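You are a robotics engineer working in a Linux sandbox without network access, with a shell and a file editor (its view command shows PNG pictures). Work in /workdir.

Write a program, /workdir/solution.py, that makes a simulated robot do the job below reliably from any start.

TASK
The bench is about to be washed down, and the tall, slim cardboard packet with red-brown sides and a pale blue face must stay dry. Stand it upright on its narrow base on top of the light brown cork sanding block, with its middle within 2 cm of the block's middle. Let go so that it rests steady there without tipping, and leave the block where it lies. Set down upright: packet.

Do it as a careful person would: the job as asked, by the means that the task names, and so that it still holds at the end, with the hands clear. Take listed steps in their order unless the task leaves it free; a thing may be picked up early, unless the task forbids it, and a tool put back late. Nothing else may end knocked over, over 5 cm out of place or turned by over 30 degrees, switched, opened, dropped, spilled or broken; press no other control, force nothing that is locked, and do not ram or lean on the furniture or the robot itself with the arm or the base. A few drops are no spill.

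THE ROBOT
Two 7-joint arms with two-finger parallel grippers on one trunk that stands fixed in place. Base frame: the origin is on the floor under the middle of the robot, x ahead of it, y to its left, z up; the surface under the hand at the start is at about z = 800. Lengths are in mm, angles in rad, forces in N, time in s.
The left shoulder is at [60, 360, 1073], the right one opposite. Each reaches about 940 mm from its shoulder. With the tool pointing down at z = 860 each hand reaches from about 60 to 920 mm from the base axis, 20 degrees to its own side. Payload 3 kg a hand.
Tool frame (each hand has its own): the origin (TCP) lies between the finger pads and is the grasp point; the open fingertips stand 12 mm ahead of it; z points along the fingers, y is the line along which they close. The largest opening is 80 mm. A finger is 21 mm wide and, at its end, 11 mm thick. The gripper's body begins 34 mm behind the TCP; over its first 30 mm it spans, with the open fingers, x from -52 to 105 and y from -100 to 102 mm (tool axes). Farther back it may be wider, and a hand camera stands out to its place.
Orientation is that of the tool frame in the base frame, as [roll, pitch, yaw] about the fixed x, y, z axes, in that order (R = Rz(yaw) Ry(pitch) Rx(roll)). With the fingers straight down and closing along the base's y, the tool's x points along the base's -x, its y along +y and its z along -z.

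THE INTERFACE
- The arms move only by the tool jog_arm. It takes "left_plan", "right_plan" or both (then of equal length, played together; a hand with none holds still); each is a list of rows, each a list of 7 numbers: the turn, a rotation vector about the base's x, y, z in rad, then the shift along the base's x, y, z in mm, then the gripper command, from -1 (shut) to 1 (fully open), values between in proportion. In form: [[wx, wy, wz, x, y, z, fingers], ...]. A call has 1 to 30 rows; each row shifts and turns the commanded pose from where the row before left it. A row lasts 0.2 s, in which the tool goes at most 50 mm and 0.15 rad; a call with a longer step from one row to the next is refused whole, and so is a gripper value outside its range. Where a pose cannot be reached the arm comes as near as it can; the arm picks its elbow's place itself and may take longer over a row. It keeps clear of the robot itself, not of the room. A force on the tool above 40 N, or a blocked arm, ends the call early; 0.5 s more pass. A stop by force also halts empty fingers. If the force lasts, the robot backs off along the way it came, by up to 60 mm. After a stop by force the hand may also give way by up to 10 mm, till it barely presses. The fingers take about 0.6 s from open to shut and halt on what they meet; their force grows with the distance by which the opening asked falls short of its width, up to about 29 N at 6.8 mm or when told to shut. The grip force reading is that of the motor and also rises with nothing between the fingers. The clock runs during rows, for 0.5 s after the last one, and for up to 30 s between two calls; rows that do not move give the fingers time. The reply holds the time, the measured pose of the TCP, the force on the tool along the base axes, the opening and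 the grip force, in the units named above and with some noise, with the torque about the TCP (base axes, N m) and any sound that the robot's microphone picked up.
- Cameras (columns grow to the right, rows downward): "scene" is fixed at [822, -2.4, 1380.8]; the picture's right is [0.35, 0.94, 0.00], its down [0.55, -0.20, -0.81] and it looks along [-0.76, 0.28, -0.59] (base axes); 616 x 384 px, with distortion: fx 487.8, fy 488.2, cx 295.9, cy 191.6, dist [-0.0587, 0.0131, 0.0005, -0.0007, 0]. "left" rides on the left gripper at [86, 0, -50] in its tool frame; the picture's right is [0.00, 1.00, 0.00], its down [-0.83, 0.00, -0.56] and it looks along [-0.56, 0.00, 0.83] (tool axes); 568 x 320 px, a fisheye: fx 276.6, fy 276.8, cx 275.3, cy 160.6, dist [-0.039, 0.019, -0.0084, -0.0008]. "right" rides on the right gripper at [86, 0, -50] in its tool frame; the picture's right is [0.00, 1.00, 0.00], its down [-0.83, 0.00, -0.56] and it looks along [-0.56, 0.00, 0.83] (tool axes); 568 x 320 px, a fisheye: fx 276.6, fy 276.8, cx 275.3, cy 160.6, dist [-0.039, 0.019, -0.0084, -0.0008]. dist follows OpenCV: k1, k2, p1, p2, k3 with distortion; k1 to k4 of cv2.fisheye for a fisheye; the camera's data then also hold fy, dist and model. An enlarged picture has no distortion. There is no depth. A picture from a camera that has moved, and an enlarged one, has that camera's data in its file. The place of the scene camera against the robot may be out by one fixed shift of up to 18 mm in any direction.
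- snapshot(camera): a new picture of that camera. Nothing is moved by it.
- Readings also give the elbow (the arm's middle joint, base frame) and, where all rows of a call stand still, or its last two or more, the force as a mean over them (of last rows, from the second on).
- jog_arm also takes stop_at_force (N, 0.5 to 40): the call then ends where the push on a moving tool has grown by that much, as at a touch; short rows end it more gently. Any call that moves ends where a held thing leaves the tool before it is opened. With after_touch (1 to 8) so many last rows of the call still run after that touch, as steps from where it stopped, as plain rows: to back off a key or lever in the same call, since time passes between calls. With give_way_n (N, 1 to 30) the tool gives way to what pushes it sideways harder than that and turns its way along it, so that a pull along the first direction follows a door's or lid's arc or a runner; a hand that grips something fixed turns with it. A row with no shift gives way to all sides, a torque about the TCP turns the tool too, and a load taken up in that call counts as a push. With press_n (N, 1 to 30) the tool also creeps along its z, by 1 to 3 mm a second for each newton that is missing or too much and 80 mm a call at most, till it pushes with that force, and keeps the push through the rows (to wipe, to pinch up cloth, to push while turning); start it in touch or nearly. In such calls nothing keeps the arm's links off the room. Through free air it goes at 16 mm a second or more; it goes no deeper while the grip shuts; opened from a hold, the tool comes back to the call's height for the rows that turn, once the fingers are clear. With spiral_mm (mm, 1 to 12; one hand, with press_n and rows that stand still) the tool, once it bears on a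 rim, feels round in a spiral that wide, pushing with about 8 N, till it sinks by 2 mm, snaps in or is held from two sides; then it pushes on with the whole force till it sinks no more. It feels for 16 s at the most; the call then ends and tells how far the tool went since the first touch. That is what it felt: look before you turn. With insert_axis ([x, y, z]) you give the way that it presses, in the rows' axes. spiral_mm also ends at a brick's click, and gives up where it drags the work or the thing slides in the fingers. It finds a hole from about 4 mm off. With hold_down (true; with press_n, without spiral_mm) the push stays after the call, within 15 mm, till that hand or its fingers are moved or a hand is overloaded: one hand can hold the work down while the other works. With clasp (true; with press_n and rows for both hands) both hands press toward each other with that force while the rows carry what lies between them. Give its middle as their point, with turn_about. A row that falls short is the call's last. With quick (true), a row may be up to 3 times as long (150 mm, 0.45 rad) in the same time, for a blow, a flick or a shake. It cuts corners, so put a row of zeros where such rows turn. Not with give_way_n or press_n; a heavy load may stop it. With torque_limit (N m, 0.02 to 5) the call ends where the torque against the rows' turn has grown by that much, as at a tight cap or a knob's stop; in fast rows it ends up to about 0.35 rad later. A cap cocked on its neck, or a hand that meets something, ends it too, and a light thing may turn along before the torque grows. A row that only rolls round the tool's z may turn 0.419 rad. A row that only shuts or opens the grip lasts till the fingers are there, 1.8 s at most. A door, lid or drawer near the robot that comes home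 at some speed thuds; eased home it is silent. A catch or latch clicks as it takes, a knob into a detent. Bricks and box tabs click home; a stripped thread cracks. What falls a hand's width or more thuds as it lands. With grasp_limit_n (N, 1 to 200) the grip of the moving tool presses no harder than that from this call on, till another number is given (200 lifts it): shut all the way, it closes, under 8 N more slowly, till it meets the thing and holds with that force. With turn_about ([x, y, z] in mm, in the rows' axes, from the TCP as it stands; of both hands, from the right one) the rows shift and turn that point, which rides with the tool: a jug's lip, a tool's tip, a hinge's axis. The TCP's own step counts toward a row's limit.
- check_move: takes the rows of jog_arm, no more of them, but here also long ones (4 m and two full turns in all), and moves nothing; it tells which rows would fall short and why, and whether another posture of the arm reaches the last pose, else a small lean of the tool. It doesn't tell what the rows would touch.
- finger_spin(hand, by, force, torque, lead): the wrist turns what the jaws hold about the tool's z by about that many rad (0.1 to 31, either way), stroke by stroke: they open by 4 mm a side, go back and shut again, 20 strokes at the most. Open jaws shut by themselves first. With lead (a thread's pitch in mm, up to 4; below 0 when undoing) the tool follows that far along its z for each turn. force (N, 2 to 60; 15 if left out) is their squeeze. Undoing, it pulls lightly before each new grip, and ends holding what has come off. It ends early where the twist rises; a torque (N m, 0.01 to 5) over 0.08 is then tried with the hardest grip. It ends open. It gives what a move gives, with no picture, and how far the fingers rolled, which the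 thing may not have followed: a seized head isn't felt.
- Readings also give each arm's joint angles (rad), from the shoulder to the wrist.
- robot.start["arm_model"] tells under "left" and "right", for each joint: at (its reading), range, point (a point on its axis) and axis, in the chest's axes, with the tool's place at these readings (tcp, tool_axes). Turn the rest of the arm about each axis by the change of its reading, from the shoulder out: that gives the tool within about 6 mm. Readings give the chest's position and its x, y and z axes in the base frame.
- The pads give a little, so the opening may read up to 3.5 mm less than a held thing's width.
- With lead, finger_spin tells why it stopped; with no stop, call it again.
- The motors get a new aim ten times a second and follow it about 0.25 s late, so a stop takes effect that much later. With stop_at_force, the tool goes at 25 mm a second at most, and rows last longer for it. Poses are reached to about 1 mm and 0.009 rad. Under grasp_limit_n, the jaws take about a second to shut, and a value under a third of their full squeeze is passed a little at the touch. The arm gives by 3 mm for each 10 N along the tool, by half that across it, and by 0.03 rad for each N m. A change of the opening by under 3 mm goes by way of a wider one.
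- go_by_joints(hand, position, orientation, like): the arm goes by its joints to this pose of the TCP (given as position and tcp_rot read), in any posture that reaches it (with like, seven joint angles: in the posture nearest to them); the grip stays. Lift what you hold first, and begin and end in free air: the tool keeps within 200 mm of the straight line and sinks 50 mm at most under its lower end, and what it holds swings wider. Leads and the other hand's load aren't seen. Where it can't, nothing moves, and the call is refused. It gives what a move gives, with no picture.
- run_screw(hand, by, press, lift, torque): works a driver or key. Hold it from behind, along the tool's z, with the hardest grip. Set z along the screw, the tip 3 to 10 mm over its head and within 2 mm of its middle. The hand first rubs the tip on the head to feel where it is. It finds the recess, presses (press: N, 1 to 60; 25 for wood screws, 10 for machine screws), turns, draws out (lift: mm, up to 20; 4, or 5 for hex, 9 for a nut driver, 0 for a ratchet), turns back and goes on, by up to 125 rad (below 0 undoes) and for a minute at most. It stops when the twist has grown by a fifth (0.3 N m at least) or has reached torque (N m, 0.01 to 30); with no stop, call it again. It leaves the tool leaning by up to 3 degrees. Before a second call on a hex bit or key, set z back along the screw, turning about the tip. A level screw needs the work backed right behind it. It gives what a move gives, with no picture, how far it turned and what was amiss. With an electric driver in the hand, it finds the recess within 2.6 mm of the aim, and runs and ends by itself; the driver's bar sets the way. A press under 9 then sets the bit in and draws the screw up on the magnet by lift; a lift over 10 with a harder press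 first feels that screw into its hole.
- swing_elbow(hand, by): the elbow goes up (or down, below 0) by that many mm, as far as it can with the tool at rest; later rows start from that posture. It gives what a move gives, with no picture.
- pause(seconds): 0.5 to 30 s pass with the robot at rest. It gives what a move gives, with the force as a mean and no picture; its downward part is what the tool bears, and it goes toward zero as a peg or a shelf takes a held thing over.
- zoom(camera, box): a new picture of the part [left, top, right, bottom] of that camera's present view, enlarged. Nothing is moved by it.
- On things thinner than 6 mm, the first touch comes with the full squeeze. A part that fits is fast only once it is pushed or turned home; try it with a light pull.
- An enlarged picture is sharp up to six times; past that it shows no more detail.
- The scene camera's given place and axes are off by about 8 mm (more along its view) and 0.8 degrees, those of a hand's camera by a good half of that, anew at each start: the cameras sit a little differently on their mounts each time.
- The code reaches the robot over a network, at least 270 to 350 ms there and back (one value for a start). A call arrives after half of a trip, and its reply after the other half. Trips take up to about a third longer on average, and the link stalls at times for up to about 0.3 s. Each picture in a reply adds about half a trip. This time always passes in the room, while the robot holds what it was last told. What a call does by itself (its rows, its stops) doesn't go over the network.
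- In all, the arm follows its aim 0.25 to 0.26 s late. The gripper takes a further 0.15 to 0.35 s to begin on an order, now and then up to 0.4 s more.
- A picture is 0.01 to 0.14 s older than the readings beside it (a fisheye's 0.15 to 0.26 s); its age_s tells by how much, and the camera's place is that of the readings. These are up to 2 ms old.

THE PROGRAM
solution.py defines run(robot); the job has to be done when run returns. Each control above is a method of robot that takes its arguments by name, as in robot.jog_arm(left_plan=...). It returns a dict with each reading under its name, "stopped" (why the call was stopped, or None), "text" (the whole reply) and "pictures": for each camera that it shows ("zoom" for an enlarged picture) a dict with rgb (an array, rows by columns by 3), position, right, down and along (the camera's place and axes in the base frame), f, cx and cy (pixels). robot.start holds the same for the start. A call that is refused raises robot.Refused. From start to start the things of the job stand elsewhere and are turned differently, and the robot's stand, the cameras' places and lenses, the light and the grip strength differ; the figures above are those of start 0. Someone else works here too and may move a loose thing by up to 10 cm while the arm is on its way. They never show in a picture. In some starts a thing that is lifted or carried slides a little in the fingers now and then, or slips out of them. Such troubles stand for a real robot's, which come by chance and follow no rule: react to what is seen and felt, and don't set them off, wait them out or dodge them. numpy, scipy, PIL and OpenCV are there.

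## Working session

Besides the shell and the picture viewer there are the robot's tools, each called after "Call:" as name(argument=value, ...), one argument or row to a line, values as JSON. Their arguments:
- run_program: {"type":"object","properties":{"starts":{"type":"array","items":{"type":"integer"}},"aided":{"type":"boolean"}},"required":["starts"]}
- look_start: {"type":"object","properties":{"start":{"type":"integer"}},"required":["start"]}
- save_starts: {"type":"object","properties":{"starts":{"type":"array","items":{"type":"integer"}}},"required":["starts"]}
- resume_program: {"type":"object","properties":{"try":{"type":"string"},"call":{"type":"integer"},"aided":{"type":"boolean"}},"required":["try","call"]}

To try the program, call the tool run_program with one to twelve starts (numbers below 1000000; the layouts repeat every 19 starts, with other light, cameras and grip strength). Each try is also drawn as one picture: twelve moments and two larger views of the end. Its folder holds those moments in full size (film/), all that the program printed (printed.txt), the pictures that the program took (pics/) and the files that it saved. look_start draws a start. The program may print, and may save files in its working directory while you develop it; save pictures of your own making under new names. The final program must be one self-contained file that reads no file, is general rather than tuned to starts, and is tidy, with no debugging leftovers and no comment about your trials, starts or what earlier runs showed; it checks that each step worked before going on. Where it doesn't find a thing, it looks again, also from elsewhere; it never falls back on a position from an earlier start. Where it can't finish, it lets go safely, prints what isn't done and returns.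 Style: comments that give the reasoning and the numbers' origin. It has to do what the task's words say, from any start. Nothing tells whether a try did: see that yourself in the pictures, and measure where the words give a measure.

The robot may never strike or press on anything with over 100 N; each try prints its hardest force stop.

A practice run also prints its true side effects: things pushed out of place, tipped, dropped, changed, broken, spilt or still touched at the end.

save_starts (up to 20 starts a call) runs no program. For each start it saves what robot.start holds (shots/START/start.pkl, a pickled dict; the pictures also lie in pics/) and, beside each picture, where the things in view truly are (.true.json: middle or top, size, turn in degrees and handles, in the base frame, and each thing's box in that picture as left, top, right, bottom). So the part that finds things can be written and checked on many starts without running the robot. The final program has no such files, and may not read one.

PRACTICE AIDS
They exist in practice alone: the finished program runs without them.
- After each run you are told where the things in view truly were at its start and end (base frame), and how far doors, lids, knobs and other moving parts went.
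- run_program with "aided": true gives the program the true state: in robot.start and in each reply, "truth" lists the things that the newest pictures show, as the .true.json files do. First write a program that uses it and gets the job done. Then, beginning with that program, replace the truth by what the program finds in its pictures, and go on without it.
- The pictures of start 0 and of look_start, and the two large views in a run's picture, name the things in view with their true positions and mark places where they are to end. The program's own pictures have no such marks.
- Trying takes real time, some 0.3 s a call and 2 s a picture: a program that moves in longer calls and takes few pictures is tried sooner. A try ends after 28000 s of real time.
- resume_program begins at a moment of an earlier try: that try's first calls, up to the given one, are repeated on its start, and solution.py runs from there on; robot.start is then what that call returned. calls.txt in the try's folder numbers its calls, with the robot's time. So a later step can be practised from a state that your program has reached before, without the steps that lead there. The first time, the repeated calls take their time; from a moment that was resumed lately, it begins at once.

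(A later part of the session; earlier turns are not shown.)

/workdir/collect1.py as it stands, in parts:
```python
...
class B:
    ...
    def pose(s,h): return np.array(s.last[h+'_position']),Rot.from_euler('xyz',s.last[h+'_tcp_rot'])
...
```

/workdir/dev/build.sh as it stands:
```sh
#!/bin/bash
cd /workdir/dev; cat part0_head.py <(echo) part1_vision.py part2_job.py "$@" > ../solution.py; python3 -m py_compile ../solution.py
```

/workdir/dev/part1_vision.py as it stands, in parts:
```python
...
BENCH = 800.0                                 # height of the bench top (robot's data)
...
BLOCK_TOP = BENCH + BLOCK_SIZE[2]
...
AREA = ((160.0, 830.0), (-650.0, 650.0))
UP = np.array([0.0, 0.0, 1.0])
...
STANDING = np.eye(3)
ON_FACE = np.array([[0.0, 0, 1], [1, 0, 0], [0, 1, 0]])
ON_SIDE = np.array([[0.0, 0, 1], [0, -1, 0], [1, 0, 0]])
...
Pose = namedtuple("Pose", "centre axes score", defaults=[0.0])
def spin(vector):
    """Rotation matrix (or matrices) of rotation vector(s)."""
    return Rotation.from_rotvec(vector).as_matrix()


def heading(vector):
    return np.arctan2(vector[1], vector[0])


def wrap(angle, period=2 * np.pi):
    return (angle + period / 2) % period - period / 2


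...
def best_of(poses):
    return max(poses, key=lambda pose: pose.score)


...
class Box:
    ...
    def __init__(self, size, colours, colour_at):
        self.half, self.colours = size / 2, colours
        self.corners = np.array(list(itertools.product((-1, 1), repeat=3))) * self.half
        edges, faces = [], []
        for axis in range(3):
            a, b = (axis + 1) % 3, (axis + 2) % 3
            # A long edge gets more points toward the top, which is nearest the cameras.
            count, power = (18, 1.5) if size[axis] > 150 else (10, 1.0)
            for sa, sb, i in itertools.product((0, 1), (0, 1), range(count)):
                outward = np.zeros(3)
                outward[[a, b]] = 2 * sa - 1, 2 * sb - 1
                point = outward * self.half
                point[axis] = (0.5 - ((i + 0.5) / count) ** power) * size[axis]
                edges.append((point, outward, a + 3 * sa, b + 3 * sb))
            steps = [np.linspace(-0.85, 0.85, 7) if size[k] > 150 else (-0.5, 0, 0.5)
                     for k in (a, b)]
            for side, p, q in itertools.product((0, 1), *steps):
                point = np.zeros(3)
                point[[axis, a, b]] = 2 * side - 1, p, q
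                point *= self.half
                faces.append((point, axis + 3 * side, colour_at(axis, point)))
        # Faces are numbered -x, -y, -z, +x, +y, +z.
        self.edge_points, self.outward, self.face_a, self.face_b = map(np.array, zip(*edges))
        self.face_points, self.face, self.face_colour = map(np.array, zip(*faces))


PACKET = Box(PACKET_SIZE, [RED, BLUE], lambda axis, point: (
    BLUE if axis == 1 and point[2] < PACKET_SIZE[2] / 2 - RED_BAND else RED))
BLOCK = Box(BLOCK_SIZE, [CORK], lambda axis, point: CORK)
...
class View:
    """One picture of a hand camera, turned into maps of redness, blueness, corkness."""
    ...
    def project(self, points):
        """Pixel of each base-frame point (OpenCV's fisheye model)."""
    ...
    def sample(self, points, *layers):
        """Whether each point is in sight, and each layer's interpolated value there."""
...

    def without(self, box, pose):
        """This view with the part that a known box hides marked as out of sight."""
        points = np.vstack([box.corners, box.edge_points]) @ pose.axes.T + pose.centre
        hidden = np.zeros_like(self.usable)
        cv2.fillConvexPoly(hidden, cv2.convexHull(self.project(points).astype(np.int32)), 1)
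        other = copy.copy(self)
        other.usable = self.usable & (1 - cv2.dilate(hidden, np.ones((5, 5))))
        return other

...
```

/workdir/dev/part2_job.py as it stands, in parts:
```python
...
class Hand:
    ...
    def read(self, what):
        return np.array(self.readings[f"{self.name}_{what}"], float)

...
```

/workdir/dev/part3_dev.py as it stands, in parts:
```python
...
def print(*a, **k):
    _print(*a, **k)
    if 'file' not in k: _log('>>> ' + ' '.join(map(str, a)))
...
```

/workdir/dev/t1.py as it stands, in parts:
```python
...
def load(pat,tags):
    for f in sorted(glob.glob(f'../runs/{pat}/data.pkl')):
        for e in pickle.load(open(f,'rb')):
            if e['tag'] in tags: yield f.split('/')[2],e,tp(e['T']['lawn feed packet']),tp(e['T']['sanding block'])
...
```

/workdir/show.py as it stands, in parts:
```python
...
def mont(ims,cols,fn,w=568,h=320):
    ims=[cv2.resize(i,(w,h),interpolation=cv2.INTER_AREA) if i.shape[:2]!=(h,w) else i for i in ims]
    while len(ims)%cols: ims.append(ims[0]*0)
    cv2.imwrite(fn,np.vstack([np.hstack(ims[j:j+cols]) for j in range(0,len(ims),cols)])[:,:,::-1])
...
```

```bash
cd /workdir; cut -c1-230 runs/005_start16/log.txt | head -150
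```

```text
2.4 post/turn_toward/go/move l [339.9, 260.2, 1279.6] F[-0.1, 0.3, -0.6] w80.0   P [542, 221, 931] -130 0 B [693, -290, 815] -98
4.2 survey/post/rise/move r [574.7, -332.2, 1170.1] F[0.7, 0.3, -0.1] w80.0   P [542, 221, 931] -130 0 B [693, -290, 815] -98
7.0 post/turn_toward/go/move r [340.0, -260.2, 1280.0] F[-0.9, 0.0, 0.6] w80.0   P [542, 221, 931] -130 0 B [693, -290, 815] -98
  snap0 left _run_module_as_main/_run_code/survey/look
  snap1 right _run_module_as_main/_run_code/survey/look
    find_packet: [542. 216. 931.] yaw 50 tilt 0.0 s=0.91 (1.6s)
    find_block: True [ 696. -296.  815.] yaw 87 tilt 0.0 s=0.93 (4.5s)
17.5 post/turn_toward/go/move r [340.1, -560.5, 1280.1] F[-1.1, -0.1, -0.3] w80.0   P [542, 221, 931] -130 0 B [693, -290, 815] -98
20.6 pick/turn_toward/go/move l [542.5, 215.3, 1120.7] F[0.4, -0.3, -0.4] w80.0   P [542, 221, 931] -130 0 B [693, -290, 815] -98
  snap2 left _run_module_as_main/_run_code/pick/look
23.5 pick/turn_toward/go/move l [539.4, 220.5, 1119.8] F[-0.3, 0.7, 0.3] w80.0   P [542, 221, 931] -130 0 B [693, -290, 815] -98
  snap3 left _run_module_as_main/_run_code/pick/look
29.4 _run_module_as_main/_run_code/pick/move l [539.2, 219.0, 1035.3] F[0.0, 0.2, 0.1] w80.0   P [542, 221, 931] -130 0 B [693, -290, 815] -98
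  snap4 left _run_module_as_main/_run_code/pick/look
    see_in_hand: rel [ 0.3  0.8 99.9] base [538. 218. 804.] tilt 0.6 shift [0. 0. 0.] (0.9s)
33.4 _run_module_as_main/_run_code/pick/set_fingers l [539.3, 219.0, 1035.4] F[0.3, 0.5, -0.3] w40.2   P [542, 221, 931] -130 0 B [693, -290, 815] -98
  snap5 left _run_module_as_main/_run_code/pick/look
    see_in_hand: rel [ 0.5  1.3 99.8] base [537. 218. 805.] tilt 0.6 shift [0. 0. 0.] (0.9s)
37.3 _run_module_as_main/_run_code/pick/move l [539.1, 218.9, 1080.1] F[0.0, -0.8, -5.7] w39.8   P [541, 221, 976] -130 0 B [693, -290, 815] -98
  snap6 left _run_code/deliver/observe/look
    see_in_hand: rel [  0.7   0.8 103.5] base [538. 217. 846.] tilt 0.6 shift [ 0.  -0.5  4.5] (1.1s)
    find_block: False [ 696. -296.  815.] yaw 87 tilt 0.0 s=0.93 (0.2s)
  snap7 right _run_code/deliver/observe/look
    find_block: True [ 692. -296.  815.] yaw 81 tilt 0.0 s=0.86 (0.2s)
44.4 deliver/hand_over/bring/move l [600.6, 12.5, 1079.7] F[0.1, -0.3, -4.2] w39.8   P [603, 15, 976] -130 0 B [693, -290, 815] -98
  snap8 left hand_over/put_aside/observe/look
    see_in_hand: rel [3.000e-01 1.000e-01 1.049e+02] base [600.  10. 844.] tilt 0.8 shift [ 0.  -0.5  4.5] (1.0s)
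    find_block: False [ 692. -296.  815.] yaw 81 tilt 0.0 s=0.86 (0.5s)
  snap9 right hand_over/put_aside/observe/look
    find_block: True [ 692. -295.  815.] yaw 81 tilt 0.0 s=0.84 (0.3s)
49.0 hand_over/put_aside/lower_onto/load l [600.7, 12.6, 1080.2] F[-0.2, 0.4, -4.7] w39.8   P [603, 15, 976] -129 0 B [693, -290, 815] -98
54.3 put_aside/lower_onto/bring/move l [600.8, 12.7, 1035.5] F[0.1, 0.1, -5.2] w39.8 row 22 (left hand): the force on the tool changed by as muc  P [603, 15, 931] -129 0 B [693, -290, 815] -98
56.0 hand_over/put_aside/lower_onto/move l [600.9, 12.6, 1035.4] F[-0.1, -0.2, -2.6] w39.8   P [603, 15, 931] -129 0 B [693, -290, 815] -98
57.4 hand_over/put_aside/lower_onto/load l [600.9, 12.6, 1035.4] F[-0.2, -0.6, -3.0] w39.8   P [603, 15, 931] -129 0 B [693, -290, 815] -98
59.0 put_aside/lower_onto/bring/move l [600.8, 12.5, 1035.3] F[-0.4, 0.5, -2.3] w39.8 row 3 (left hand): the force on the tool changed by as much  P [603, 15, 931] -129 0 B [693, -290, 815] -98
60.7 hand_over/put_aside/lower_onto/move l [600.9, 12.5, 1035.3] F[-0.5, -0.8, -0.1] w39.8   P [603, 15, 931] -129 0 B [693, -290, 815] -98
62.2 hand_over/put_aside/lower_onto/load l [600.9, 12.5, 1035.3] F[0.5, -0.8, 0.1] w39.8   P [603, 15, 931] -129 0 B [693, -290, 815] -98
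  snap10 left hand_over/put_aside/lower_onto/look
    see_in_hand: rel [  0.9   0.3 105.2] base [599.  10. 799.] tilt 0.8 shift [ 0.  -0.5  4.5] (1.0s)
66.5 hand_over/put_aside/let_go/set_fingers l [600.8, 12.6, 1035.4] F[-0.3, 0.3, 0.3] w79.9   P [604, 15, 931] -129 0 B [693, -290, 815] -98
69.7 put_aside/let_go/rise/move l [600.3, 12.8, 1118.7] F[-0.5, 0.7, -0.3] w79.9   P [604, 15, 931] -129 0 B [693, -290, 815] -98
71.8 survey/post/rise/move l [600.4, 12.8, 1169.4] F[0.1, -0.5, 1.5] w79.9   P [604, 15, 931] -129 0 B [693, -290, 815] -98
75.4 post/turn_toward/go/move l [340.6, 260.5, 1280.8] F[0.4, -0.2, 0.2] w79.9   P [604, 15, 931] -129 0 B [693, -290, 815] -98
78.5 post/turn_toward/go/move r [340.5, -259.8, 1279.1] F[-0.5, 0.6, 0.0] w80.0   P [604, 15, 931] -129 0 B [693, -290, 815] -98
  snap11 left _run_module_as_main/_run_code/survey/look
  snap12 right _run_module_as_main/_run_code/survey/look
    find_packet: [682. -56. 839.] yaw -131 tilt 103.0 s=0.62 (26.0s)
108.4 post/turn_toward/go/move l [500.1, 189.9, 1259.5] F[0.1, -0.9, -0.8] w79.9   P [604, 15, 931] -129 0 B [693, -290, 815] -98
110.9 post/turn_toward/go/move r [499.9, -189.6, 1259.8] F[0.5, 0.8, -0.2] w80.0   P [604, 15, 931] -129 0 B [693, -290, 815] -98
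  snap13 left _run_module_as_main/_run_code/survey/look
  snap14 right _run_module_as_main/_run_code/survey/look
    find_packet: [603.  11. 931.] yaw 50 tilt 0.0 s=0.91 (1.0s)
    find_block: True [ 693. -299.  815.] yaw 86 tilt 0.0 s=0.89 (0.3s)
117.3 post/turn_toward/go/move l [338.7, 559.5, 1281.6] F[0.3, 0.4, 0.5] w79.9   P [604, 15, 931] -129 0 B [693, -290, 815] -98
120.7 pick/turn_toward/go/move r [603.2, 10.7, 1120.1] F[-0.4, -1.0, -0.8] w80.0   P [604, 15, 931] -129 0 B [693, -290, 815] -98
  snap15 right _run_module_as_main/_run_code/pick/look
126.8 _run_module_as_main/_run_code/pick/move r [604.8, 11.0, 1035.7] F[0.3, 0.6, 0.4] w80.0   P [604, 15, 931] -129 0 B [693, -290, 815] -98
  snap16 right _run_module_as_main/_run_code/pick/look
    see_in_hand: rel [  1.5  -1.7 102.7] base [603.   7. 802.] tilt 1.2 shift [0. 0. 0.] (0.8s)
130.8 _run_module_as_main/_run_code/pick/set_fingers r [604.5, 11.4, 1035.9] F[0.1, 1.3, 0.1] w40.2   P [605, 14, 931] -130 0 B [693, -290, 815] -98
  snap17 right _run_module_as_main/_run_code/pick/look
    see_in_hand: rel [  2.   -3.3 102.1] base [603.   7. 803.] tilt 1.2 shift [0. 0. 0.] (1.1s)
135.5 _run_module_as_main/_run_code/pick/move r [605.3, 11.6, 1081.6] F[0.9, 0.2, -0.6] w0.0 row 7 (right hand): the held thing left the tool; the comma  P [605, 11, 931] -130 0 B [693, -290, 815] -98
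>>> Setback: the packet slipped out of the fingers.
138.3 _run_code/recover/rise/move r [605.1, 11.3, 1170.2] F[-0.2, 0.2, -0.1] w0.0   P [605, 11, 931] -130 0 B [693, -290, 815] -98
140.2 _run_module_as_main/_run_code/recover/set_fingers r [605.2, 11.3, 1170.2] F[-0.6, 0.3, -0.5] w79.7   P [605, 11, 931] -130 0 B [693, -290, 815] -98
143.6 post/turn_toward/go/move r [339.5, -259.6, 1280.0] F[0.1, -0.7, -0.2] w79.7   P [605, 11, 931] -130 0 B [693, -290, 815] -98
146.8 post/turn_toward/go/move l [340.2, 259.7, 1280.0] F[-0.3, 0.1, 0.2] w79.9   P [605, 11, 931] -130 0 B [693, -290, 815] -98
  snap18 left _run_module_as_main/_run_code/survey/look
  snap19 right _run_module_as_main/_run_code/survey/look
    find_packet: [687. -63. 838.] yaw -131 tilt 112.1 s=0.64 (24.5s)
175.1 post/turn_toward/go/move r [500.8, -191.0, 1259.0] F[-0.7, 1.2, -0.6] w79.7   P [605, 11, 931] -130 0 B [693, -290, 815] -98
177.6 post/turn_toward/go/move l [499.9, 189.5, 1259.7] F[-0.7, 0.2, 0.7] w79.9   P [605, 11, 931] -130 0 B [693, -290, 815] -98
  snap20 left _run_module_as_main/_run_code/survey/look
  snap21 right _run_module_as_main/_run_code/survey/look
    find_packet: [601.  10. 931.] yaw 49 tilt 0.0 s=0.90 (1.0s)
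    find_block: True [ 693. -295.  815.] yaw 86 tilt 0.0 s=0.89 (0.4s)
184.1 post/turn_toward/go/move l [340.2, 561.0, 1279.3] F[0.7, 0.6, 0.5] w79.9   P [605, 11, 931] -130 0 B [693, -290, 815] -98
187.3 pick/turn_toward/go/move r [600.7, 11.4, 1120.4] F[0.4, -0.6, 0.4] w79.7   P [605, 11, 931] -130 0 B [693, -290, 815] -98
  snap22 right _run_module_as_main/_run_code/pick/look
193.3 _run_module_as_main/_run_code/pick/move r [604.6, 10.1, 1035.9] F[0.5, -0.5, -0.8] w79.7   P [605, 11, 931] -130 0 B [693, -290, 815] -98
  snap23 right _run_module_as_main/_run_code/pick/look
    see_in_hand: rel [  2.   -0.  104.2] base [601.   7. 801.] tilt 1.2 shift [0.  4.1 2.5] (1.0s)
197.5 _run_module_as_main/_run_code/pick/set_fingers r [604.5, 10.0, 1035.9] F[-0.4, 0.2, 0.1] w39.9   P [606, 11, 931] -131 0 B [693, -290, 815] -98
  snap24 right _run_module_as_main/_run_code/pick/look
    see_in_hand: rel [  2.1   0.2 105. ] base [601.   7. 800.] tilt 1.2 shift [0.  4.1 2.5] (1.1s)
201.6 _run_module_as_main/_run_code/pick/move r [603.8, 9.2, 1081.8] F[-1.1, 0.4, -4.2] w39.9   P [605, 11, 977] -131 0 B [693, -290, 815] -98
  snap25 right _run_code/deliver/observe/look
    see_in_hand: rel [  1.8  -0.  104.6] base [601.   6. 846.] tilt 1.2 shift [0.  4.2 2.5] (0.7s)
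    find_block: False [ 693. -295.  815.] yaw 86 tilt 0.0 s=0.89 (0.5s)
  snap26 left _run_code/deliver/observe/look
    find_block: True [ 704. -299.  815.] yaw 81 tilt 0.0 s=0.89 (0.2s)
208.7 _run_code/deliver/bring/move r [724.8, -194.1, 1081.8] F[-0.5, 0.0, -5.2] w39.9   P [726, -195, 977] 172 0 B [693, -290, 815] -98
  snap27 right _run_code/deliver/observe/look
    see_in_hand: rel [ -0.6  -0.5 105.2] base [ 722. -196.  846.] tilt 1.4 shift [0.  4.2 2.5] (1.2s)
    find_block: True [ 689. -294.  815.] yaw 81 tilt 0.0 s=0.87 (0.3s)
216.5 _run_code/deliver/bring/move r [691.2, -293.1, 1081.6] F[0.5, -0.3, -5.2] w39.9   P [693, -294, 977] 171 0 B [693, -290, 815] -98
  snap28 right _run_code/deliver/observe/look
    see_in_hand: rel [ -1.   0. 106.] base [ 689. -294.  845.] tilt 1.1 shift [0.  4.2 2.5] (1.1s)
    find_block: True [ 690. -293.  815.] yaw 81 tilt 0.0 s=0.81 (0.3s)
224.7 _run_code/deliver/bring/move r [691.2, -295.3, 1083.6] F[-0.2, 0.6, -5.5] w39.9   P [690, -296, 973] 82 1 B [693, -290, 815] -98
  snap29 right _run_code/deliver/observe/look
    see_in_hand: rel [ -1.8   0.3 107.9] base [ 689. -294.  845.] tilt 1.3 shift [0.  4.2 2.5] (1.2s)
    find_block: True [ 696. -290.  815.] yaw 86 tilt 0.0 s=0.76 (0.3s)
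228.6 _run_code/deliver/bring/move r [697.9, -291.1, 1084.8] F[-0.7, 0.5, -5.9] w39.9   P [698, -292, 975] 86 0 B [693, -290, 815] -98
  snap30 right _run_code/deliver/observe/look
    see_in_hand: rel [ -1.6   0.5 108.3] base [ 698. -290.  846.] tilt 1.0 shift [0.  4.2 2.5] (0.7s)
    find_block: True [ 693. -288.  815.] yaw 83 tilt 0.0 s=0.78 (0.2s)
232.0 _run_code/deliver/bring/move r [692.6, -288.5, 1085.7] F[-0.1, 0.5, -4.8] w39.9   P [692, -289, 976] 83 0 B [693, -290, 815] -98
  snap31 right _run_code/deliver/observe/look
    see_in_hand: rel [ -1.7  -0.2 108.1] base [ 692. -287.  847.] tilt 1.2 shift [0.  4.2 2.5] (0.8s)
    find_block: True [ 693. -288.  815.] yaw 82 tilt 0.0 s=0.78 (0.1s)
235.0 _run_code/deliver/lower_onto/load r [692.6, -288.5, 1085.5] F[0.0, 0.1, -4.3] w39.9   P [692, -290, 975] 83 0 B [693, -290, 815] -98
237.9 deliver/lower_onto/bring/move r [693.6, -289.0, 1071.5] F[-0.1, -0.1, -5.4] w39.9 row 10 (right hand): the force on the tool changed by as mu  P [693, -290, 961] 83 0 B [693, -290, 815] -98
239.6 _run_code/deliver/lower_onto/move r [693.8, -289.3, 1071.3] F[0.0, 0.1, 0.0] w39.9   P [693, -290, 961] 83 0 B [693, -290, 815] -98
241.2 _run_code/deliver/lower_onto/load r [693.8, -289.4, 1071.3] F[-0.3, 0.7, -0.7] w39.9   P [693, -290, 961] 83 0 B [693, -290, 815] -98
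  snap32 right _run_code/deliver/lower_onto/look
    see_in_hand: rel [ -1.9  -0.3 108.6] base [ 693. -289.  832.] tilt 1.0 shift [0.  4.2 2.5] (1.0s)
245.3 _run_code/deliver/let_go/set_fingers r [693.8, -289.5, 1071.4] F[-0.7, 0.0, 1.1] w80.1   P [693, -290, 961] 83 0 B [693, -290, 815] -98
248.4 deliver/let_go/rise/move r [693.3, -289.4, 1154.2] F[-0.6, -0.3, -1.0] w80.1   P [693, -290, 961] 83 0 B [693, -290, 815] -98
  snap33 right _run_module_as_main/_run_code/offset_on_block/look
    find_block: False [ 693. -288.  815.] yaw 82 tilt 0.0 s=0.78 (0.3s)
>>> Setback: the packet is not seen standing on the block.
251.5 _run_code/recover/rise/move r [693.2, -289.5, 1170.2] F[-0.5, 0.0, 0.6] w80.1   P [693, -290, 961] 83 0 B [693, -290, 815] -98
252.8 _run_module_as_main/_run_code/recover/set_fingers r [693.2, -289.5, 1170.1] F[-0.2, -0.1, -0.1] w80.1   P [693, -290, 961] 83 0 B [693, -290, 815] -98
257.3 post/turn_toward/go/move r [340.4, -259.5, 1279.1] F[-0.4, 0.2, 0.3] w80.1   P [693, -290, 961] 83 0 B [693, -290, 815] -98
260.5 post/turn_toward/go/move l [339.9, 259.6, 1279.1] F[-0.2, 0.8, 0.8] w79.9   P [693, -290, 961] 83 0 B [693, -290, 815] -98
  snap34 left _run_module_as_main/_run_code/survey/look
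  snap35 right _run_module_as_main/_run_code/survey/look
    find_packet: [ 722. -331.  931.] yaw 85 tilt 0.0 s=0.77 (31.1s)
    find_block: True [ 695. -297.  815.] yaw 86 tilt 0.0 s=0.89 (0.5s)
294.8 post/turn_toward/go/move l [340.3, 560.5, 1280.5] F[-0.3, 0.1, 0.3] w79.9   P [693, -290, 961] 83 0 B [693, -290, 815] -98
299.1 pick/turn_toward/go/move r [721.8, -330.6, 1119.3] F[-0.2, 0.4, -0.1] w80.1   P [693, -290, 961] 83 0 B [693, -290, 815] -98
  snap36 right _run_module_as_main/_run_code/pick/look
>>> Setback: the packet is not where it was.
303.1 _run_code/recover/rise/move r [721.2, -331.3, 1170.5] F[-1.3, 0.3, 0.6] w80.1   P [693, -290, 961] 83 0 B [693, -290, 815] -98
304.5 _run_module_as_main/_run_code/recover/set_fingers r [721.2, -331.2, 1170.6] F[-0.4, 0.3, 0.8] w80.1   P [693, -290, 961] 83 0 B [693, -290, 815] -98
308.9 post/turn_toward/go/move r [341.2, -259.5, 1280.1] F[1.4, 0.7, 0.5] w80.1   P [693, -290, 961] 83 0 B [693, -290, 815] -98
312.0 post/turn_toward/go/move l [339.5, 259.1, 1279.9] F[-0.4, -0.6, 0.2] w79.9   P [693, -290, 961] 83 0 B [693, -290, 815] -98
  snap37 left _run_module_as_main/_run_code/survey/look
  snap38 right _run_module_as_main/_run_code/survey/look
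    find_packet: [ 723. -334.  931.] yaw 83 tilt 0.0 s=0.76 (26.9s)
    find_block: True [ 694. -297.  815.] yaw 86 tilt 0.0 s=0.89 (0.4s)
343.7 post/turn_toward/go/move l [339.8, 561.1, 1279.6] F[0.2, -0.8, -0.4] w79.9   P [693, -290, 961] 83 0 B [693, -290, 815] -98
348.3 pick/turn_toward/go/move r [722.8, -333.2, 1119.8] F[0.5, 0.1, 0.2] w80.1   P [693, -290, 961] 83 0 B [693, -290, 815] -98
  snap39 right _run_module_as_main/_run_code/pick/look
>>> Setback: the packet is not where it was.
352.6 _run_code/recover/rise/move r [723.0, -333.1, 1169.8] F[-0.2, 0.5, -0.3] w80.1   P [693, -290, 961] 83 0 B [693, -290, 815] -98
353.9 _run_module_as_main/_run_code/recover/set_fingers r [723.1, -333.1, 1169.8] F[-0.4, 0.3, -0.3] w80.1   P [693, -290, 961] 83 0 B [693, -290, 815] -98
358.5 post/turn_toward/go/move r [340.5, -259.0, 1279.2] F[0.1, 0.3, 0.7] w80.1   P [693, -290, 961] 83 0 B [693, -290, 815] -98
```

```bash
cd /workdir; cat dev/t1.py; cat > dev/sh.py <<'EOF'
import sys,pickle,cv2,numpy as np
sys.path.insert(0,'/workdir'); from show import mont
ims=[]
for a in sys.argv[1:]:
    r,ids=a.split(':')
    S=pickle.load(open(f'/workdir/runs/{r}/shots.pkl','rb'))
    for i in map(int,ids.split(',')):
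        im=S[i]['pic']['rgb'].copy(); cv2.putText(im,f"{r} {i} {S[i]['cam']}",(5,20),0,.6,(0,255,255),2); ims.append(im)
mont(ims,3 if len(ims)>4 else 2,'/workdir/pics/show.png')
EOF
python3 dev/sh.py 005_start4:8,9 005_start16:11,12,31,33,34,35,36
```

```text
import pickle,glob,time,sys
from part1_vision import *
def tp(t): return Pose(np.array(t['centre']),spin(np.radians(t['yaw'])*UP))
def err(a,b): return f"{np.round(a.centre-b.centre)[:2]} {np.degrees(wrap(heading(a.axes[:,0])-heading(b.axes[:,0]),np.pi)):5.1f} s={a.score:.2f}"
def load(pat,tags):
    for f in sorted(glob.glob(f'../runs/{pat}/data.pkl')):
        for e in pickle.load(open(f,'rb')):
            if e['tag'] in tags: yield f.split('/')[2],e,tp(e['T']['lawn feed packet']),tp(e['T']['sanding block'])
if __name__=='__main__':
  for n,e,P,K in load('00[34]*',['survey']):
    t=time.time(); V=[View(e['pics'][c]) for c in('left','right')]
    p=search(V,PACKET,np.eye(3)); t1=time.time()
    k=search([v.without(PACKET,p) for v in V],BLOCK,np.eye(3)); t2=time.time()
    # best false match: hide the true thing
    fp=search([v.without(PACKET,P) for v in V],PACKET,np.eye(3)); fk=search([v.without(BLOCK,K) for v in V],BLOCK,np.eye(3))
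    print(n,'P',err(p,P),'B',err(k,K),f'false {fp.score:.2f} {fp.centre[:2].round()} {fk.score:.2f} {fk.centre[:2].round()} t {t1-t:.1f} {t2-t1:.1f}')
```

View /workdir/pics/show.png

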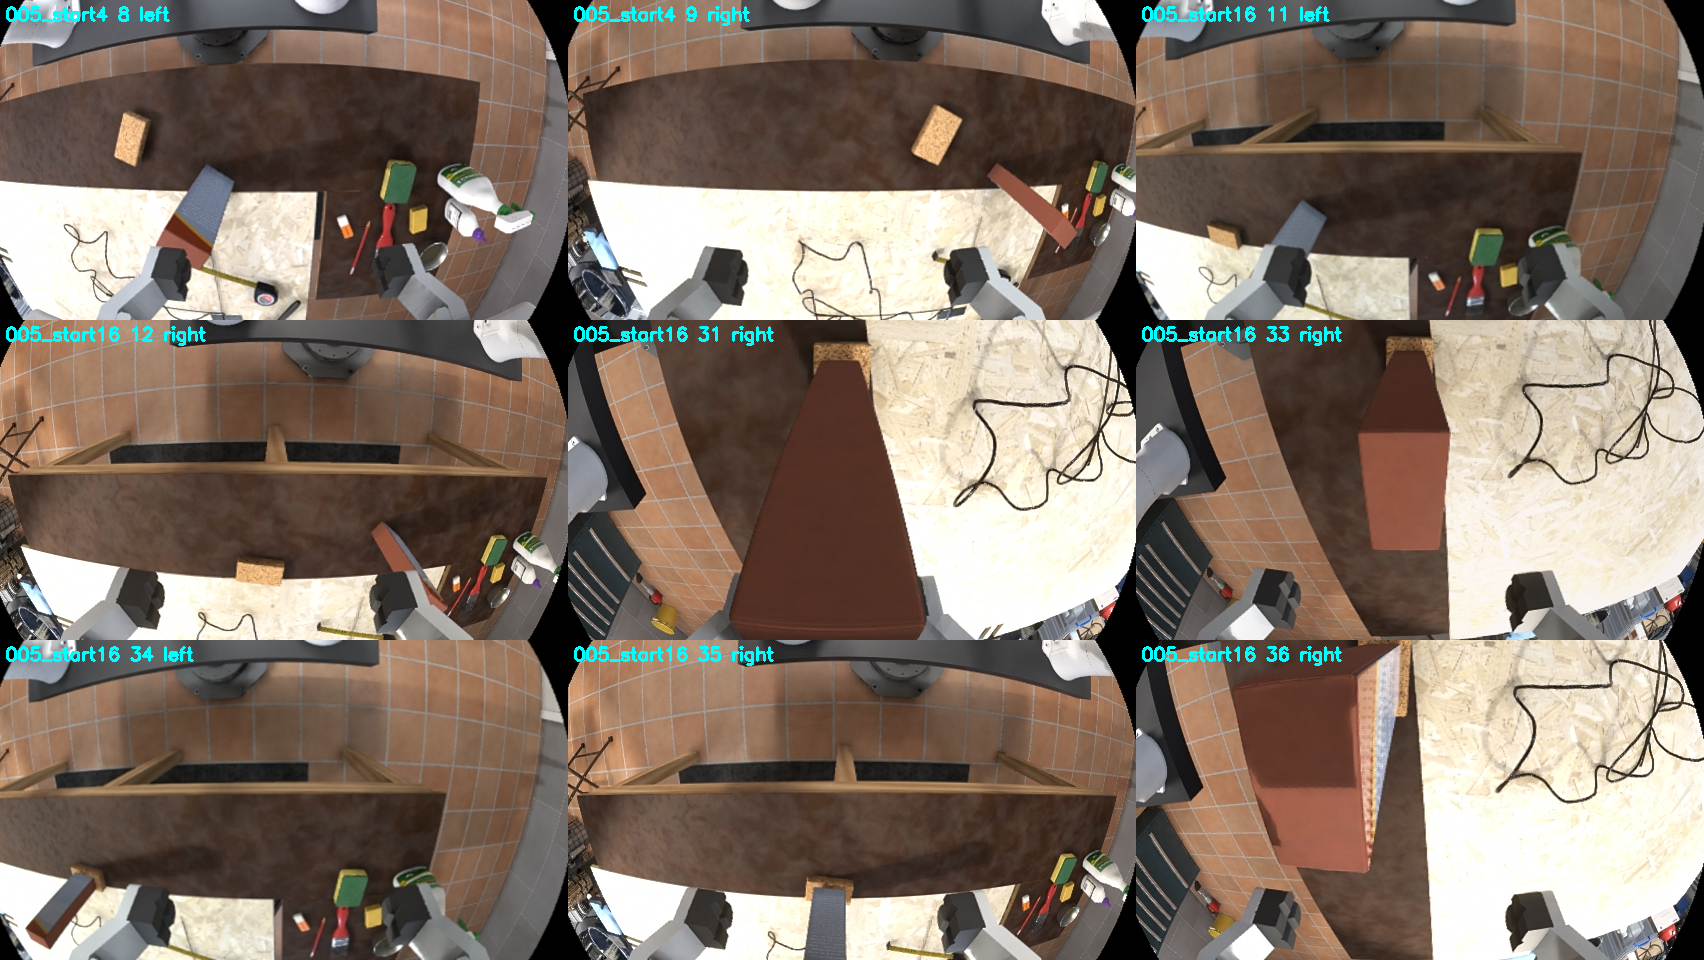

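```bash
cd /workdir/dev; cat > t3.py <<'EOF'
import pickle,sys
from part1_vision import *
sys.path.insert(0,'..'); from show import mont
ims=[]
for r,i in [('005_start4',8),('005_start4',9),('005_start16',33),('005_start13',0)]:
    e=pickle.load(open(f'../runs/{r}/shots.pkl','rb'))[i]; h=e['cam']; v=View(e['pic']); im=e['pic']['rgb'].copy()
    tcp=np.array(e['last'][h+'_position']); R=Rotation.from_euler('xyz',e['last'][h+'_tcp_rot']).as_matrix()
    for s in(-1,1):
        P=np.array([(x,s*y,z) for x in(-14,14) for y,z in((36,14),(36,-14),(60,14),(50,-40),(95,-34))])
        cv2.polylines(im,[cv2.convexHull(v.project(P@R.T+tcp).astype(np.int32))],True,(0,255,0))
    ims.append(im)
mont(ims,2,'../pics/show.png')
EOF
python3 t3.py
```

```text
(no output)
```

View /workdir/pics/show.png

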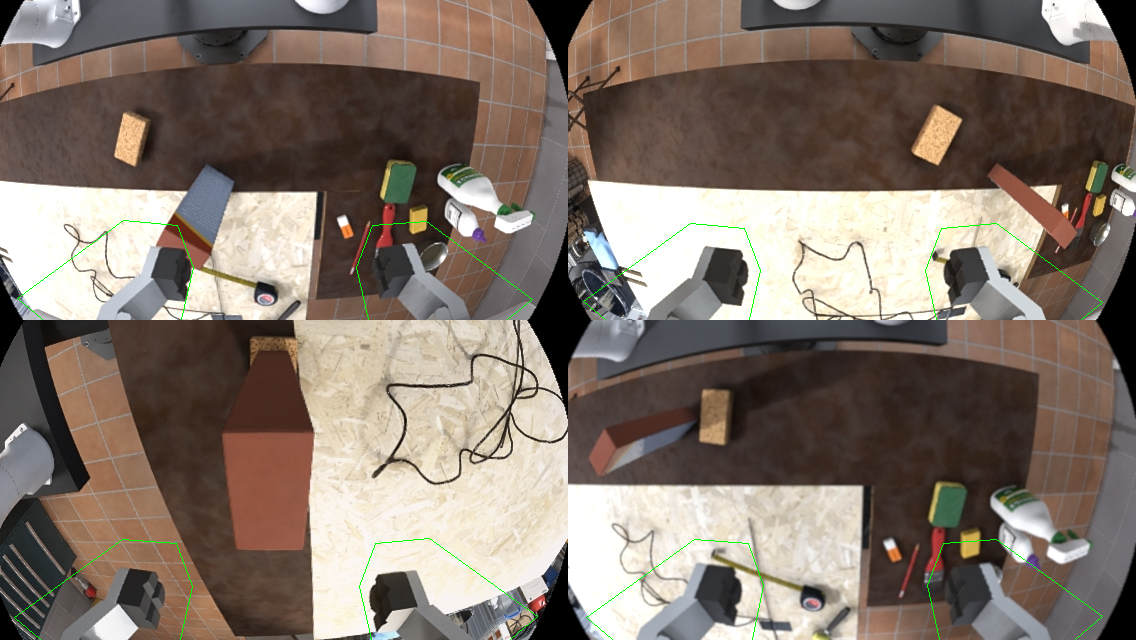

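```bash
cd /workdir/dev; cp part1_vision.py old1.py; cp part2_job.py old2.py; python3 - <<'EOF'
s=open('part1_vision.py').read()
i=s.index('    def without(self, box, pose):')
s=s[:i]+'''    def without(self, points):
        """This view with what the hull of these points hides marked as out of sight."""
        hidden = np.zeros_like(self.usable)
        cv2.fillConvexPoly(hidden, cv2.convexHull(self.project(points).astype(np.int32)), 1)
        other = copy.copy(self)
        other.usable = self.usable & (1 - cv2.dilate(hidden, np.ones((5, 5))))
        return other

    def agreement(self, box, centres, axes, margin, pixels=1.0):
        """For many poses: how well the picture shows the box there, and how much of it.

        The score has two parts: just inside the outline the box's colour is stronger than
        just outside it (margin mm each way, so many pixels at least), and the faces turned
        to the camera have their colours. Points out of sight are left out of it.
        """
        def mean(pose_of, value, weight):
            total = np.bincount(pose_of, weight * value, len(centres))
            return total / (np.bincount(pose_of, weight, len(centres)) + 1e-9)

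        eye = np.einsum("nij,ni->nj", axes, self.eye - centres)
        facing = (np.hstack([-eye, eye]) - np.tile(box.half, 2)) \\
            / np.linalg.norm(eye, axis=1, keepdims=True)

        # An edge is on the outline where just one of its two faces is turned to the camera.
        n, m = np.nonzero((facing[:, box.face_a] > 0) != (facing[:, box.face_b] > 0))
        points = np.einsum("nij,nj->ni", axes[n], box.edge_points[m]) + centres[n]
        pixel = np.linalg.norm(points - self.eye, axis=1, keepdims=True) / self.picture["f"]
        step = np.einsum("nij,nj->ni", axes[n], box.outward[m]) * np.maximum(margin, pixels * pixel)
        seen_in, inner, kind = self.sample(points - step, self.tint, self.kind)
        seen_out, outer = self.sample(points + step, self.tint)
        contrast = np.tanh(1.5 * np.maximum(inner - outer, 0)) * (0.3 + 0.7 * kind)
        outline = mean(n, contrast[:, box.colours].max(1), seen_in & seen_out)
        sight = mean(n, seen_in & seen_out, np.ones(len(n)))

        n, m = np.nonzero(facing[:, box.face] > 0)
        points = np.einsum("nij,nj->ni", axes[n], box.face_points[m]) + centres[n]
        seen, kind = self.sample(points, self.kind)
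        faces = mean(n, kind[np.arange(len(m)), box.face_colour[m]], seen * facing[n, box.face[m]])
        return 0.6 * outline + 0.4 * faces, sight


def pooled(agreements, need):
    """One score from several pictures' (score, share in sight).

    need is how many whole sights of the thing are wanted; what lacks counts as a poor match.
    """
    scores, sights = np.swapaxes(agreements, 0, 1)
    lack = np.maximum(need - sights.sum(0), 0.0)
    return ((scores * sights).sum(0) + 0.3 * lack) / (sights.sum(0) + lack)


def refine(view, box, pose, shift, turn, pivot):
    """Best pose near the given one in one picture, by repeated sampling round the best tenth.

    shift (mm) and turn (rad) give the spread along and about the box's own axes; a zero
    holds that freedom fixed. Turns are about the pivot, a point in the box's axes.
    """
    random = np.random.default_rng(0)
    spread = np.r_[shift, turn].astype(float)
    mean, cover = np.zeros(6), np.eye(6)

    def poses(steps):
        axes = pose.axes @ spin(steps[:, 3:] * spread[3:])
        centres = pose.centre + (pivot + steps[:, :3] * spread[:3]) @ pose.axes.T - axes @ pivot
        return centres, axes

    # The margin narrows with the spread, from a wide catch to a sharp fit.
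    for margin in np.geomspace(min(8.0, max(shift)), 0.7, 12):
        steps = random.multivariate_normal(mean, cover, 160)
        # A slight pull to the given pose settles what the picture leaves open.
        merit = view.agreement(box, *poses(steps), margin)[0] - 0.001 * (steps ** 2).sum(1)
        best = steps[np.argsort(merit)[-16:]]
        cover = 0.35 * cover + 0.65 * (best - mean).T @ (best - mean) / len(best)
        mean = best.mean(0)
    return poses(mean[None])


def fit(views, box, pose, shift, turn, need, pivot=np.zeros(3)):
    """Best pose near the given one, with the score of all the pictures together.

    Each picture is fitted by itself, since the cameras' mounting errors make them
    disagree by some millimetres; the one that shows the box best gives the pose.
    """
    fits = [refine(view, box, pose, shift, turn, pivot) for view in views]
    agreements = np.array([view.agreement(box, *one, 3.0, 2.0) for view, one in zip(views, fits)])
    centres, axes = fits[np.argmax(agreements[:, 0] ** 4 * agreements[:, 1])]
    return Pose(centres[0], axes[0], pooled(agreements, need)[0])


def search(views, box, rest, floor=BENCH, near=None, within=0.0):
    """Best pose of the box resting on a level surface, in the whole area or near a point.

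    rest holds the box's axes for one heading; all headings are tried.
    """
    # In one picture a lying packet can pass for a standing one, so two have to agree.
    need = 0.7 * min(len(views), 2)
    limits = AREA if near is None else [(c - within, c + within + 1) for c in near[:2]]
    vertical = np.abs(rest[2]).round()
    height = vertical @ box.half
    grid = np.array(list(itertools.product(*(np.arange(*span, 10.0) for span in limits),
                                           [floor + height])))
    # Only places whose top has the right colour in most pictures that show it are tried.
    top_colour = box.face_colour[box.face == vertical.argmax()][0]
    votes = np.zeros(len(grid))
    for view in views:
        seen, kind = view.sample(grid + height * UP, view.kind)
        votes += seen * np.where(kind[:, top_colour] > 0.4, 1, -1)
    places = grid[votes > 0]
    best = Pose(grid[0], rest, 0.0)
    if not len(places):
        return best
    # Standing, the box looks the same after half a turn; lying, its red end matters.
    headings = np.arange(0, np.pi, np.pi / 10) if vertical[2] else np.arange(0, 6.28, np.pi / 18)
    centres = np.repeat(places, len(headings), axis=0)
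    axes = np.tile(spin(headings[:, None] * UP) @ rest, (len(places), 1, 1))
    scores = np.concatenate([
        pooled([view.agreement(box, centres[i:i + 4000], axes[i:i + 4000], 8.0) for view in views],
               need) for i in range(0, len(centres), 4000)])
    # The three best distinct places get a close fit.
    least = 0.75 * scores.max()
    for _ in range(3):
        i = scores.argmax()
        if scores[i] <= least:
            break
        best = best_of([best, fit(views, box, Pose(centres[i], axes[i]),
                                  7 * (1 - vertical), 0.15 * vertical, need)])
        scores[np.linalg.norm(centres - centres[i], axis=1) < 25] = 0
    return best
'''
s=s.replace('''        self.face_points, self.face, self.face_colour = map(np.array, zip(*faces))
''','''        self.face_points, self.face, self.face_colour = map(np.array, zip(*faces))

    def points_at(self, pose):
        return np.vstack([self.corners, self.edge_points]) @ pose.axes.T + pose.centre
''')
open('part1_vision.py','w').write(s)
EOF
cat > t4.py <<'EOF'
# offline survey check on logged snapshots
import pickle,glob,time,sys
from part1_vision import *
FINGER=np.array([(x,y,z) for x in(-12,12) for y,z in((37,12),(37,-14),(58,12),(50,-40),(90,-34))])
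def mk(pic,last,h):
    v=View(pic); tcp=np.array(last[h+'_position']); R=Rotation.from_euler('xyz',last[h+'_tcp_rot']).as_matrix()
    if last[h+'_width']>70:
        for s in(-1,1): v=v.without(FINGER*[1,s,1]@R.T+tcp)
    return v
def tp(t): return Pose(np.array(t['centre']),spin(np.radians(t['yaw'])*UP))
def err(a,b): return f"{np.round(a.centre-b.centre)[:2]} {np.degrees(wrap(heading(a.axes[:,0])-heading(b.axes[:,0]),np.pi)):5.1f} s={a.score:.2f}"
def pairs():
    for f in sorted(glob.glob('../runs/00[34]*/data.pkl')):
        for e in pickle.load(open(f,'rb')):
            if e['tag']=='survey': yield f.split('/')[2],[(e['pics'][c],e['last'],c) for c in('left','right')],e['T']
    for f in sorted(glob.glob('../runs/005*/shots.pkl')):
        S=pickle.load(open(f,'rb')); seen=set()
        for i in range(len(S)-1):
            if 'survey' in S[i]['who'] and S[i]['cam']=='left' and 'survey' in S[i+1]['who']:
                key=(tuple(S[i+1]['T']['lawn feed packet']['centre']),round(S[i]['last']['left_position'][0],-2))
                if key in seen: continue
                seen.add(key); yield f.split('/')[2]+f':{i}',[(e['pic'],e['last'],e['cam']) for e in S[i:i+2]],S[i+1]['T']
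def one(a):
    n,ps,T=a; V=[mk(*p) for p in ps]; P=tp(T['lawn feed packet']); K=tp(T['sanding block'])
    t=time.process_time(); p=search(V,PACKET,STANDING); q=search(V,PACKET,STANDING,BLOCK_TOP,K.centre,130); t1=time.process_time()
    b=best_of([p,q]); k=search([v.without(PACKET.points_at(b)) for v in V],BLOCK,STANDING); t2=time.process_time()
    l=[search(V,PACKET,r).score for r in(ON_FACE,ON_SIDE)]; t3=time.process_time()
    fk=search([v.without(BLOCK.points_at(K)) for v in V],BLOCK,STANDING)
    return f"{n} z{P.centre[2]:.0f} P {err(b,P)} ({p.score:.2f} {q.score:.2f} ly {l[0]:.2f} {l[1]:.2f}) B {err(k,K)} f{fk.score:.2f} t {t1-t:.0f} {t2-t1:.0f} {t3-t2:.0f}"
if __name__=='__main__':
    from multiprocessing import Pool
    with Pool() as p:
        for r in p.imap(one,pairs()): print(r)
EOF
nproc; time OMP_NUM_THREADS=1 python3 t4.py
```

```text
2
003_start3 z931 P [-1. -4.]  -2.8 s=0.89 (0.89 0.00 ly 0.66 0.50) B [ 3. -1.]  -0.9 s=0.88 f0.39 t 1 1 35
003_start4 z931 P [-1. -2.]  -3.5 s=0.87 (0.87 0.72 ly 0.66 0.48) B [8. 0.]  -0.8 s=0.91 f0.30 t 2 1 20
003_start5 z931 P [-3.  4.]  -2.6 s=0.87 (0.87 0.23 ly 0.46 0.49) B [-5.  4.]  -0.5 s=0.90 f0.29 t 3 1 9
003_start6 z931 P [-6. -2.]  -3.2 s=0.90 (0.90 0.12 ly 0.54 0.53) B [ -1. -15.]   2.5 s=0.85 f0.28 t 1 1 12
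003_start7 z931 P [-5. -0.]  -0.9 s=0.91 (0.91 0.00 ly 0.54 0.39) B [-4. -3.]   1.0 s=0.87 f0.27 t 1 1 19
003_start8 z931 P [-8. -9.]  -1.1 s=0.89 (0.89 0.00 ly 0.52 0.42) B [-10. -14.]   1.6 s=0.94 f0.32 t 1 1 13
004_start0 z931 P [-7.  1.]   3.2 s=0.90 (0.90 0.73 ly 0.46 0.41) B [-8.  2.]   6.0 s=0.93 f0.43 t 2 2 29
004_start1 z931 P [-2.  9.]  -1.6 s=0.86 (0.86 0.00 ly 0.52 0.44) B [-6.  6.]  -0.2 s=0.89 f0.45 t 1 2 11
004_start10 z931 P [ 4. -4.]   0.3 s=0.92 (0.92 0.81 ly 0.59 0.64) B [-6.  2.]   1.2 s=0.94 f0.31 t 2 1 18
004_start11 z931 P [-3. -1.]   2.1 s=0.92 (0.92 0.31 ly 0.51 0.63) B [-1. -6.]  -0.1 s=0.92 f0.27 t 1 1 15
004_start12 z931 P [-2. -4.]   2.6 s=0.92 (0.92 0.00 ly 0.52 0.48) B [ 1. -3.]   1.9 s=0.93 f0.31 t 1 1 19
004_start13 z931 P [-2. -6.]  -0.2 s=0.90 (0.90 0.75 ly 0.62 0.52) B [-4. -8.]  -2.2 s=0.82 f0.30 t 1 1 28
004_start14 z931 P [9. 9.]   1.7 s=0.88 (0.88 0.08 ly 0.55 0.57) B [ 0. -4.]   0.7 s=0.93 f0.33 t 1 1 23
004_start15 z931 P [1. 5.]   4.5 s=0.93 (0.93 0.00 ly 0.42 0.41) B [-1. -2.]   1.7 s=0.94 f0.28 t 1 1 10
004_start16 z931 P [ 1. -4.]   0.5 s=0.90 (0.90 0.00 ly 0.49 0.61) B [ -1. -11.]   3.2 s=0.91 f0.60 t 1 2 16
004_start17 z931 P [-5.  3.]   3.9 s=0.91 (0.91 0.15 ly 0.44 0.50) B [-10.  -6.]  -0.5 s=0.90 f0.29 t 1 1 18
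004_start2 z931 P [6. 2.]  -0.4 s=0.93 (0.93 0.00 ly 0.60 0.55) B [ 7. -6.]   4.5 s=0.83 f0.30 t 1 1 18
004_start9 z931 P [-5. -4.]  -4.0 s=0.84 (0.84 0.05 ly 0.50 0.54) B [-3. -3.]   1.2 s=0.88 f0.32 t 1 1 24
005_start13:0 z931 P [-2. -5.]  -0.1 s=0.90 (0.90 0.76 ly 0.61 0.43) B [-4. -7.]  -1.8 s=0.86 f0.29 t 2 1 26
005_start13:11 z961 P [-1. -4.]  -0.0 s=0.90 (0.81 0.90 ly 0.62 0.41) B [ 1. -2.]  -0.2 s=0.74 f0.28 t 2 1 24
005_start16:0 z931 P [ 0. -5.]   0.1 s=0.90 (0.90 0.00 ly 0.52 0.75) B [ 4. -5.]  -1.6 s=0.89 f0.63 t 1 1 13
005_start16:11 z931 P [-63.  59.]   9.6 s=0.28 (0.28 0.00 ly 0.56 0.47) B [-0. -8.]  -2.8 s=0.86 f0.53 t 1 1 9
005_start16:13 z931 P [ 89. 424.]  87.7 s=0.39 (0.39 0.00 ly 0.47 0.36) B [  1. -11.]   4.0 s=0.88 f0.30 t 0 1 12
005_start16:18 z931 P [ 84. 436.]  44.5 s=0.29 (0.29 0.00 ly 0.50 0.46) B [  5. -11.]   7.1 s=0.86 f0.54 t 1 1 9
005_start16:20 z931 P [-1.  1.]   0.4 s=0.78 (0.78 0.00 ly 0.47 0.37) B [  1. -11.]   3.8 s=0.87 f0.31 t 0 1 10
005_start16:34 z961 P [ 27. -10.]  -3.2 s=0.70 (0.70 0.67 ly 0.60 0.37) B [-277. -337.]   7.6 s=0.62 f0.62 t 1 2 10
005_start18:0 z931 P [-4. -9.]   0.4 s=0.89 (0.89 0.00 ly 0.49 0.37) B [ -7. -16.]  -0.2 s=0.90 f0.34 t 0 1 12
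005_start18:12 z961 P [-3. -8.]  -4.2 s=0.88 (0.84 0.88 ly 0.49 0.37) B [ -9. -13.]   2.3 s=0.76 f0.37 t 2 2 17
005_start4:0 z931 P [ 0. -1.]  -3.4 s=0.88 (0.88 0.63 ly 0.65 0.46) B [8. 1.]  -0.6 s=0.91 f0.29 t 2 1 17
005_start4:8 z931 P [-6.  0.]   6.5 s=0.85 (0.85 0.74 ly 0.46 0.47) B [8. 1.]  -0.6 s=0.91 f0.25 t 2 1 24
005_start4:24 z931 P [1. 2.]  -1.0 s=0.89 (0.89 0.75 ly 0.50 0.49) B [8. 1.]  -0.5 s=0.93 f0.30 t 1 1 24
005_start4:30 z931 P [2. 1.]  -0.9 s=0.90 (0.90 0.00 ly 0.47 0.41) B [8. 1.]  -0.7 s=0.90 f0.26 t 1 1 20
005_start4:37 z931 P [ 0. -1.]  -0.7 s=0.88 (0.88 0.00 ly 0.48 0.40) B [-0.  3.]  -0.8 s=0.91 f0.27 t 1 1 18
005_start4:48 z961 P [0. 1.]  -0.9 s=0.88 (0.84 0.88 ly 0.47 0.40) B [ 8. -1.]   0.1 s=0.67 f0.29 t 2 2 16
real	6m19.799s
user	11m47.823s
sys	0m26.742s
```

```bash
cd /workdir/dev; cat > t5.py <<'EOF'
from t4 import *
POINTING_DOWN = np.diag([-1.0, 1.0, -1.0])
def tool_axes(yaw, lean=0.0): return spin(yaw * UP) @ spin([0.0, lean, 0.0]) @ POINTING_DOWN
S=pickle.load(open('../runs/005_start4/shots.pkl','rb')); e=S[0]
base=mk(e['pic'],e['last'],'left')
def view(x,y,z,lean,yaw=0):
    v=copy.copy(base); R=tool_axes(yaw,lean); v.eye=np.array([x,y,z])+R@[86,0,-50]; v.axes=np.array([[0,1,0],[-.83,0,-.56],[-.56,0,.83]])@R.T; return v
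xs=np.arange(250,801,50); ys=np.arange(-400,401,100)
G=np.array([(x,y,931.) for x in xs for y in ys]); A=np.tile(np.eye(3),(len(G),1,1))
def cov(L,box=PACKET,dz=0):
    x,y,z,lean=L
    return sum(view(x,s*y,z,lean).agreement(box,G+dz*UP,A,3.0)[1] for s in(1,-1)).reshape(len(xs),-1)
for L in [(340,260,1280,.26),(340,260,1380,.26),(340,260,1380,.15),(300,240,1400,.2),(400,240,1400,.3),(460,240,1350,.2),(500,240,1350,.25)]:
    c=cov(L); b=cov(L,BLOCK,-116)
    print(L,'packet min/mean by x',c.min(1).round(1),c.mean(1).round(1),'block',b.min(1).round(1))
EOF
python3 t5.py
```

```text
(340, 260, 1280, 0.26) packet min/mean by x [1.3 1.3 1.5 1.5 1.4 1.3 1.  0.7 0.4 0.  0.  0.1] [1.7 1.7 1.8 1.9 1.8 1.7 1.6 1.5 1.2 0.9 0.7 0.5] block [2.  2.  2.  2.  2.  2.  2.  1.4 1.1 0.2 0.4 0.6]
(340, 260, 1380, 0.26) packet min/mean by x [1.5 1.6 1.8 1.8 2.  1.7 1.3 1.  0.8 0.7 0.6 0.7] [1.9 2.  2.  2.  2.  2.  1.8 1.7 1.6 1.4 1.1 0.8] block [2.  2.  2.  2.  2.  2.  2.  2.  1.6 1.5 1.2 1. ]
(340, 260, 1380, 0.15) packet min/mean by x [1.5 1.6 1.7 1.8 1.9 2.  1.7 1.4 1.1 0.9 0.8 0.8] [1.9 2.  2.  2.  2.  2.  2.  1.9 1.8 1.6 1.5 1.4] block [2.  2.  2.  2.  2.  2.  2.  2.  2.  2.  1.6 1.5]
(300, 240, 1400, 0.2) packet min/mean by x [1.8 1.9 2.  2.  2.  1.7 1.4 1.1 0.9 0.9 1.1 0.8] [2.  2.  2.  2.  2.  2.  1.8 1.7 1.6 1.5 1.3 0.9] block [2.  2.  2.  2.  2.  2.  2.  2.  2.  1.6 1.4 1. ]
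(400, 240, 1400, 0.3) packet min/mean by x [1.8 1.8 1.9 2.  2.  2.  1.7 1.3 1.  0.9 0.7 0.8] [1.9 2.  2.  2.  2.  2.  2.  1.8 1.7 1.6 1.4 1. ] block [2.  2.  2.  2.  2.  2.  2.  2.  2.  1.6 1.5 1. ]
(460, 240, 1350, 0.2) packet min/mean by x [0.8 1.1 1.5 1.5 1.6 1.7 1.8 1.9 1.5 1.2 0.9 0.8] [0.9 1.3 1.8 1.9 2.  2.  2.  2.  1.9 1.7 1.6 1.5] block [1.  1.3 2.  2.  2.  2.  2.  2.  2.  2.  2.  1.6]
(500, 240, 1350, 0.25) packet min/mean by x [0.6 1.1 1.3 1.5 1.5 1.6 1.7 1.8 1.6 1.3 1.  0.8] [0.7 1.2 1.6 1.9 1.9 2.  2.  2.  1.9 1.8 1.7 1.6] block [0.9 1.2 2.  2.  2.  2.  2.  2.  2.  2.  2.  1.6]
```

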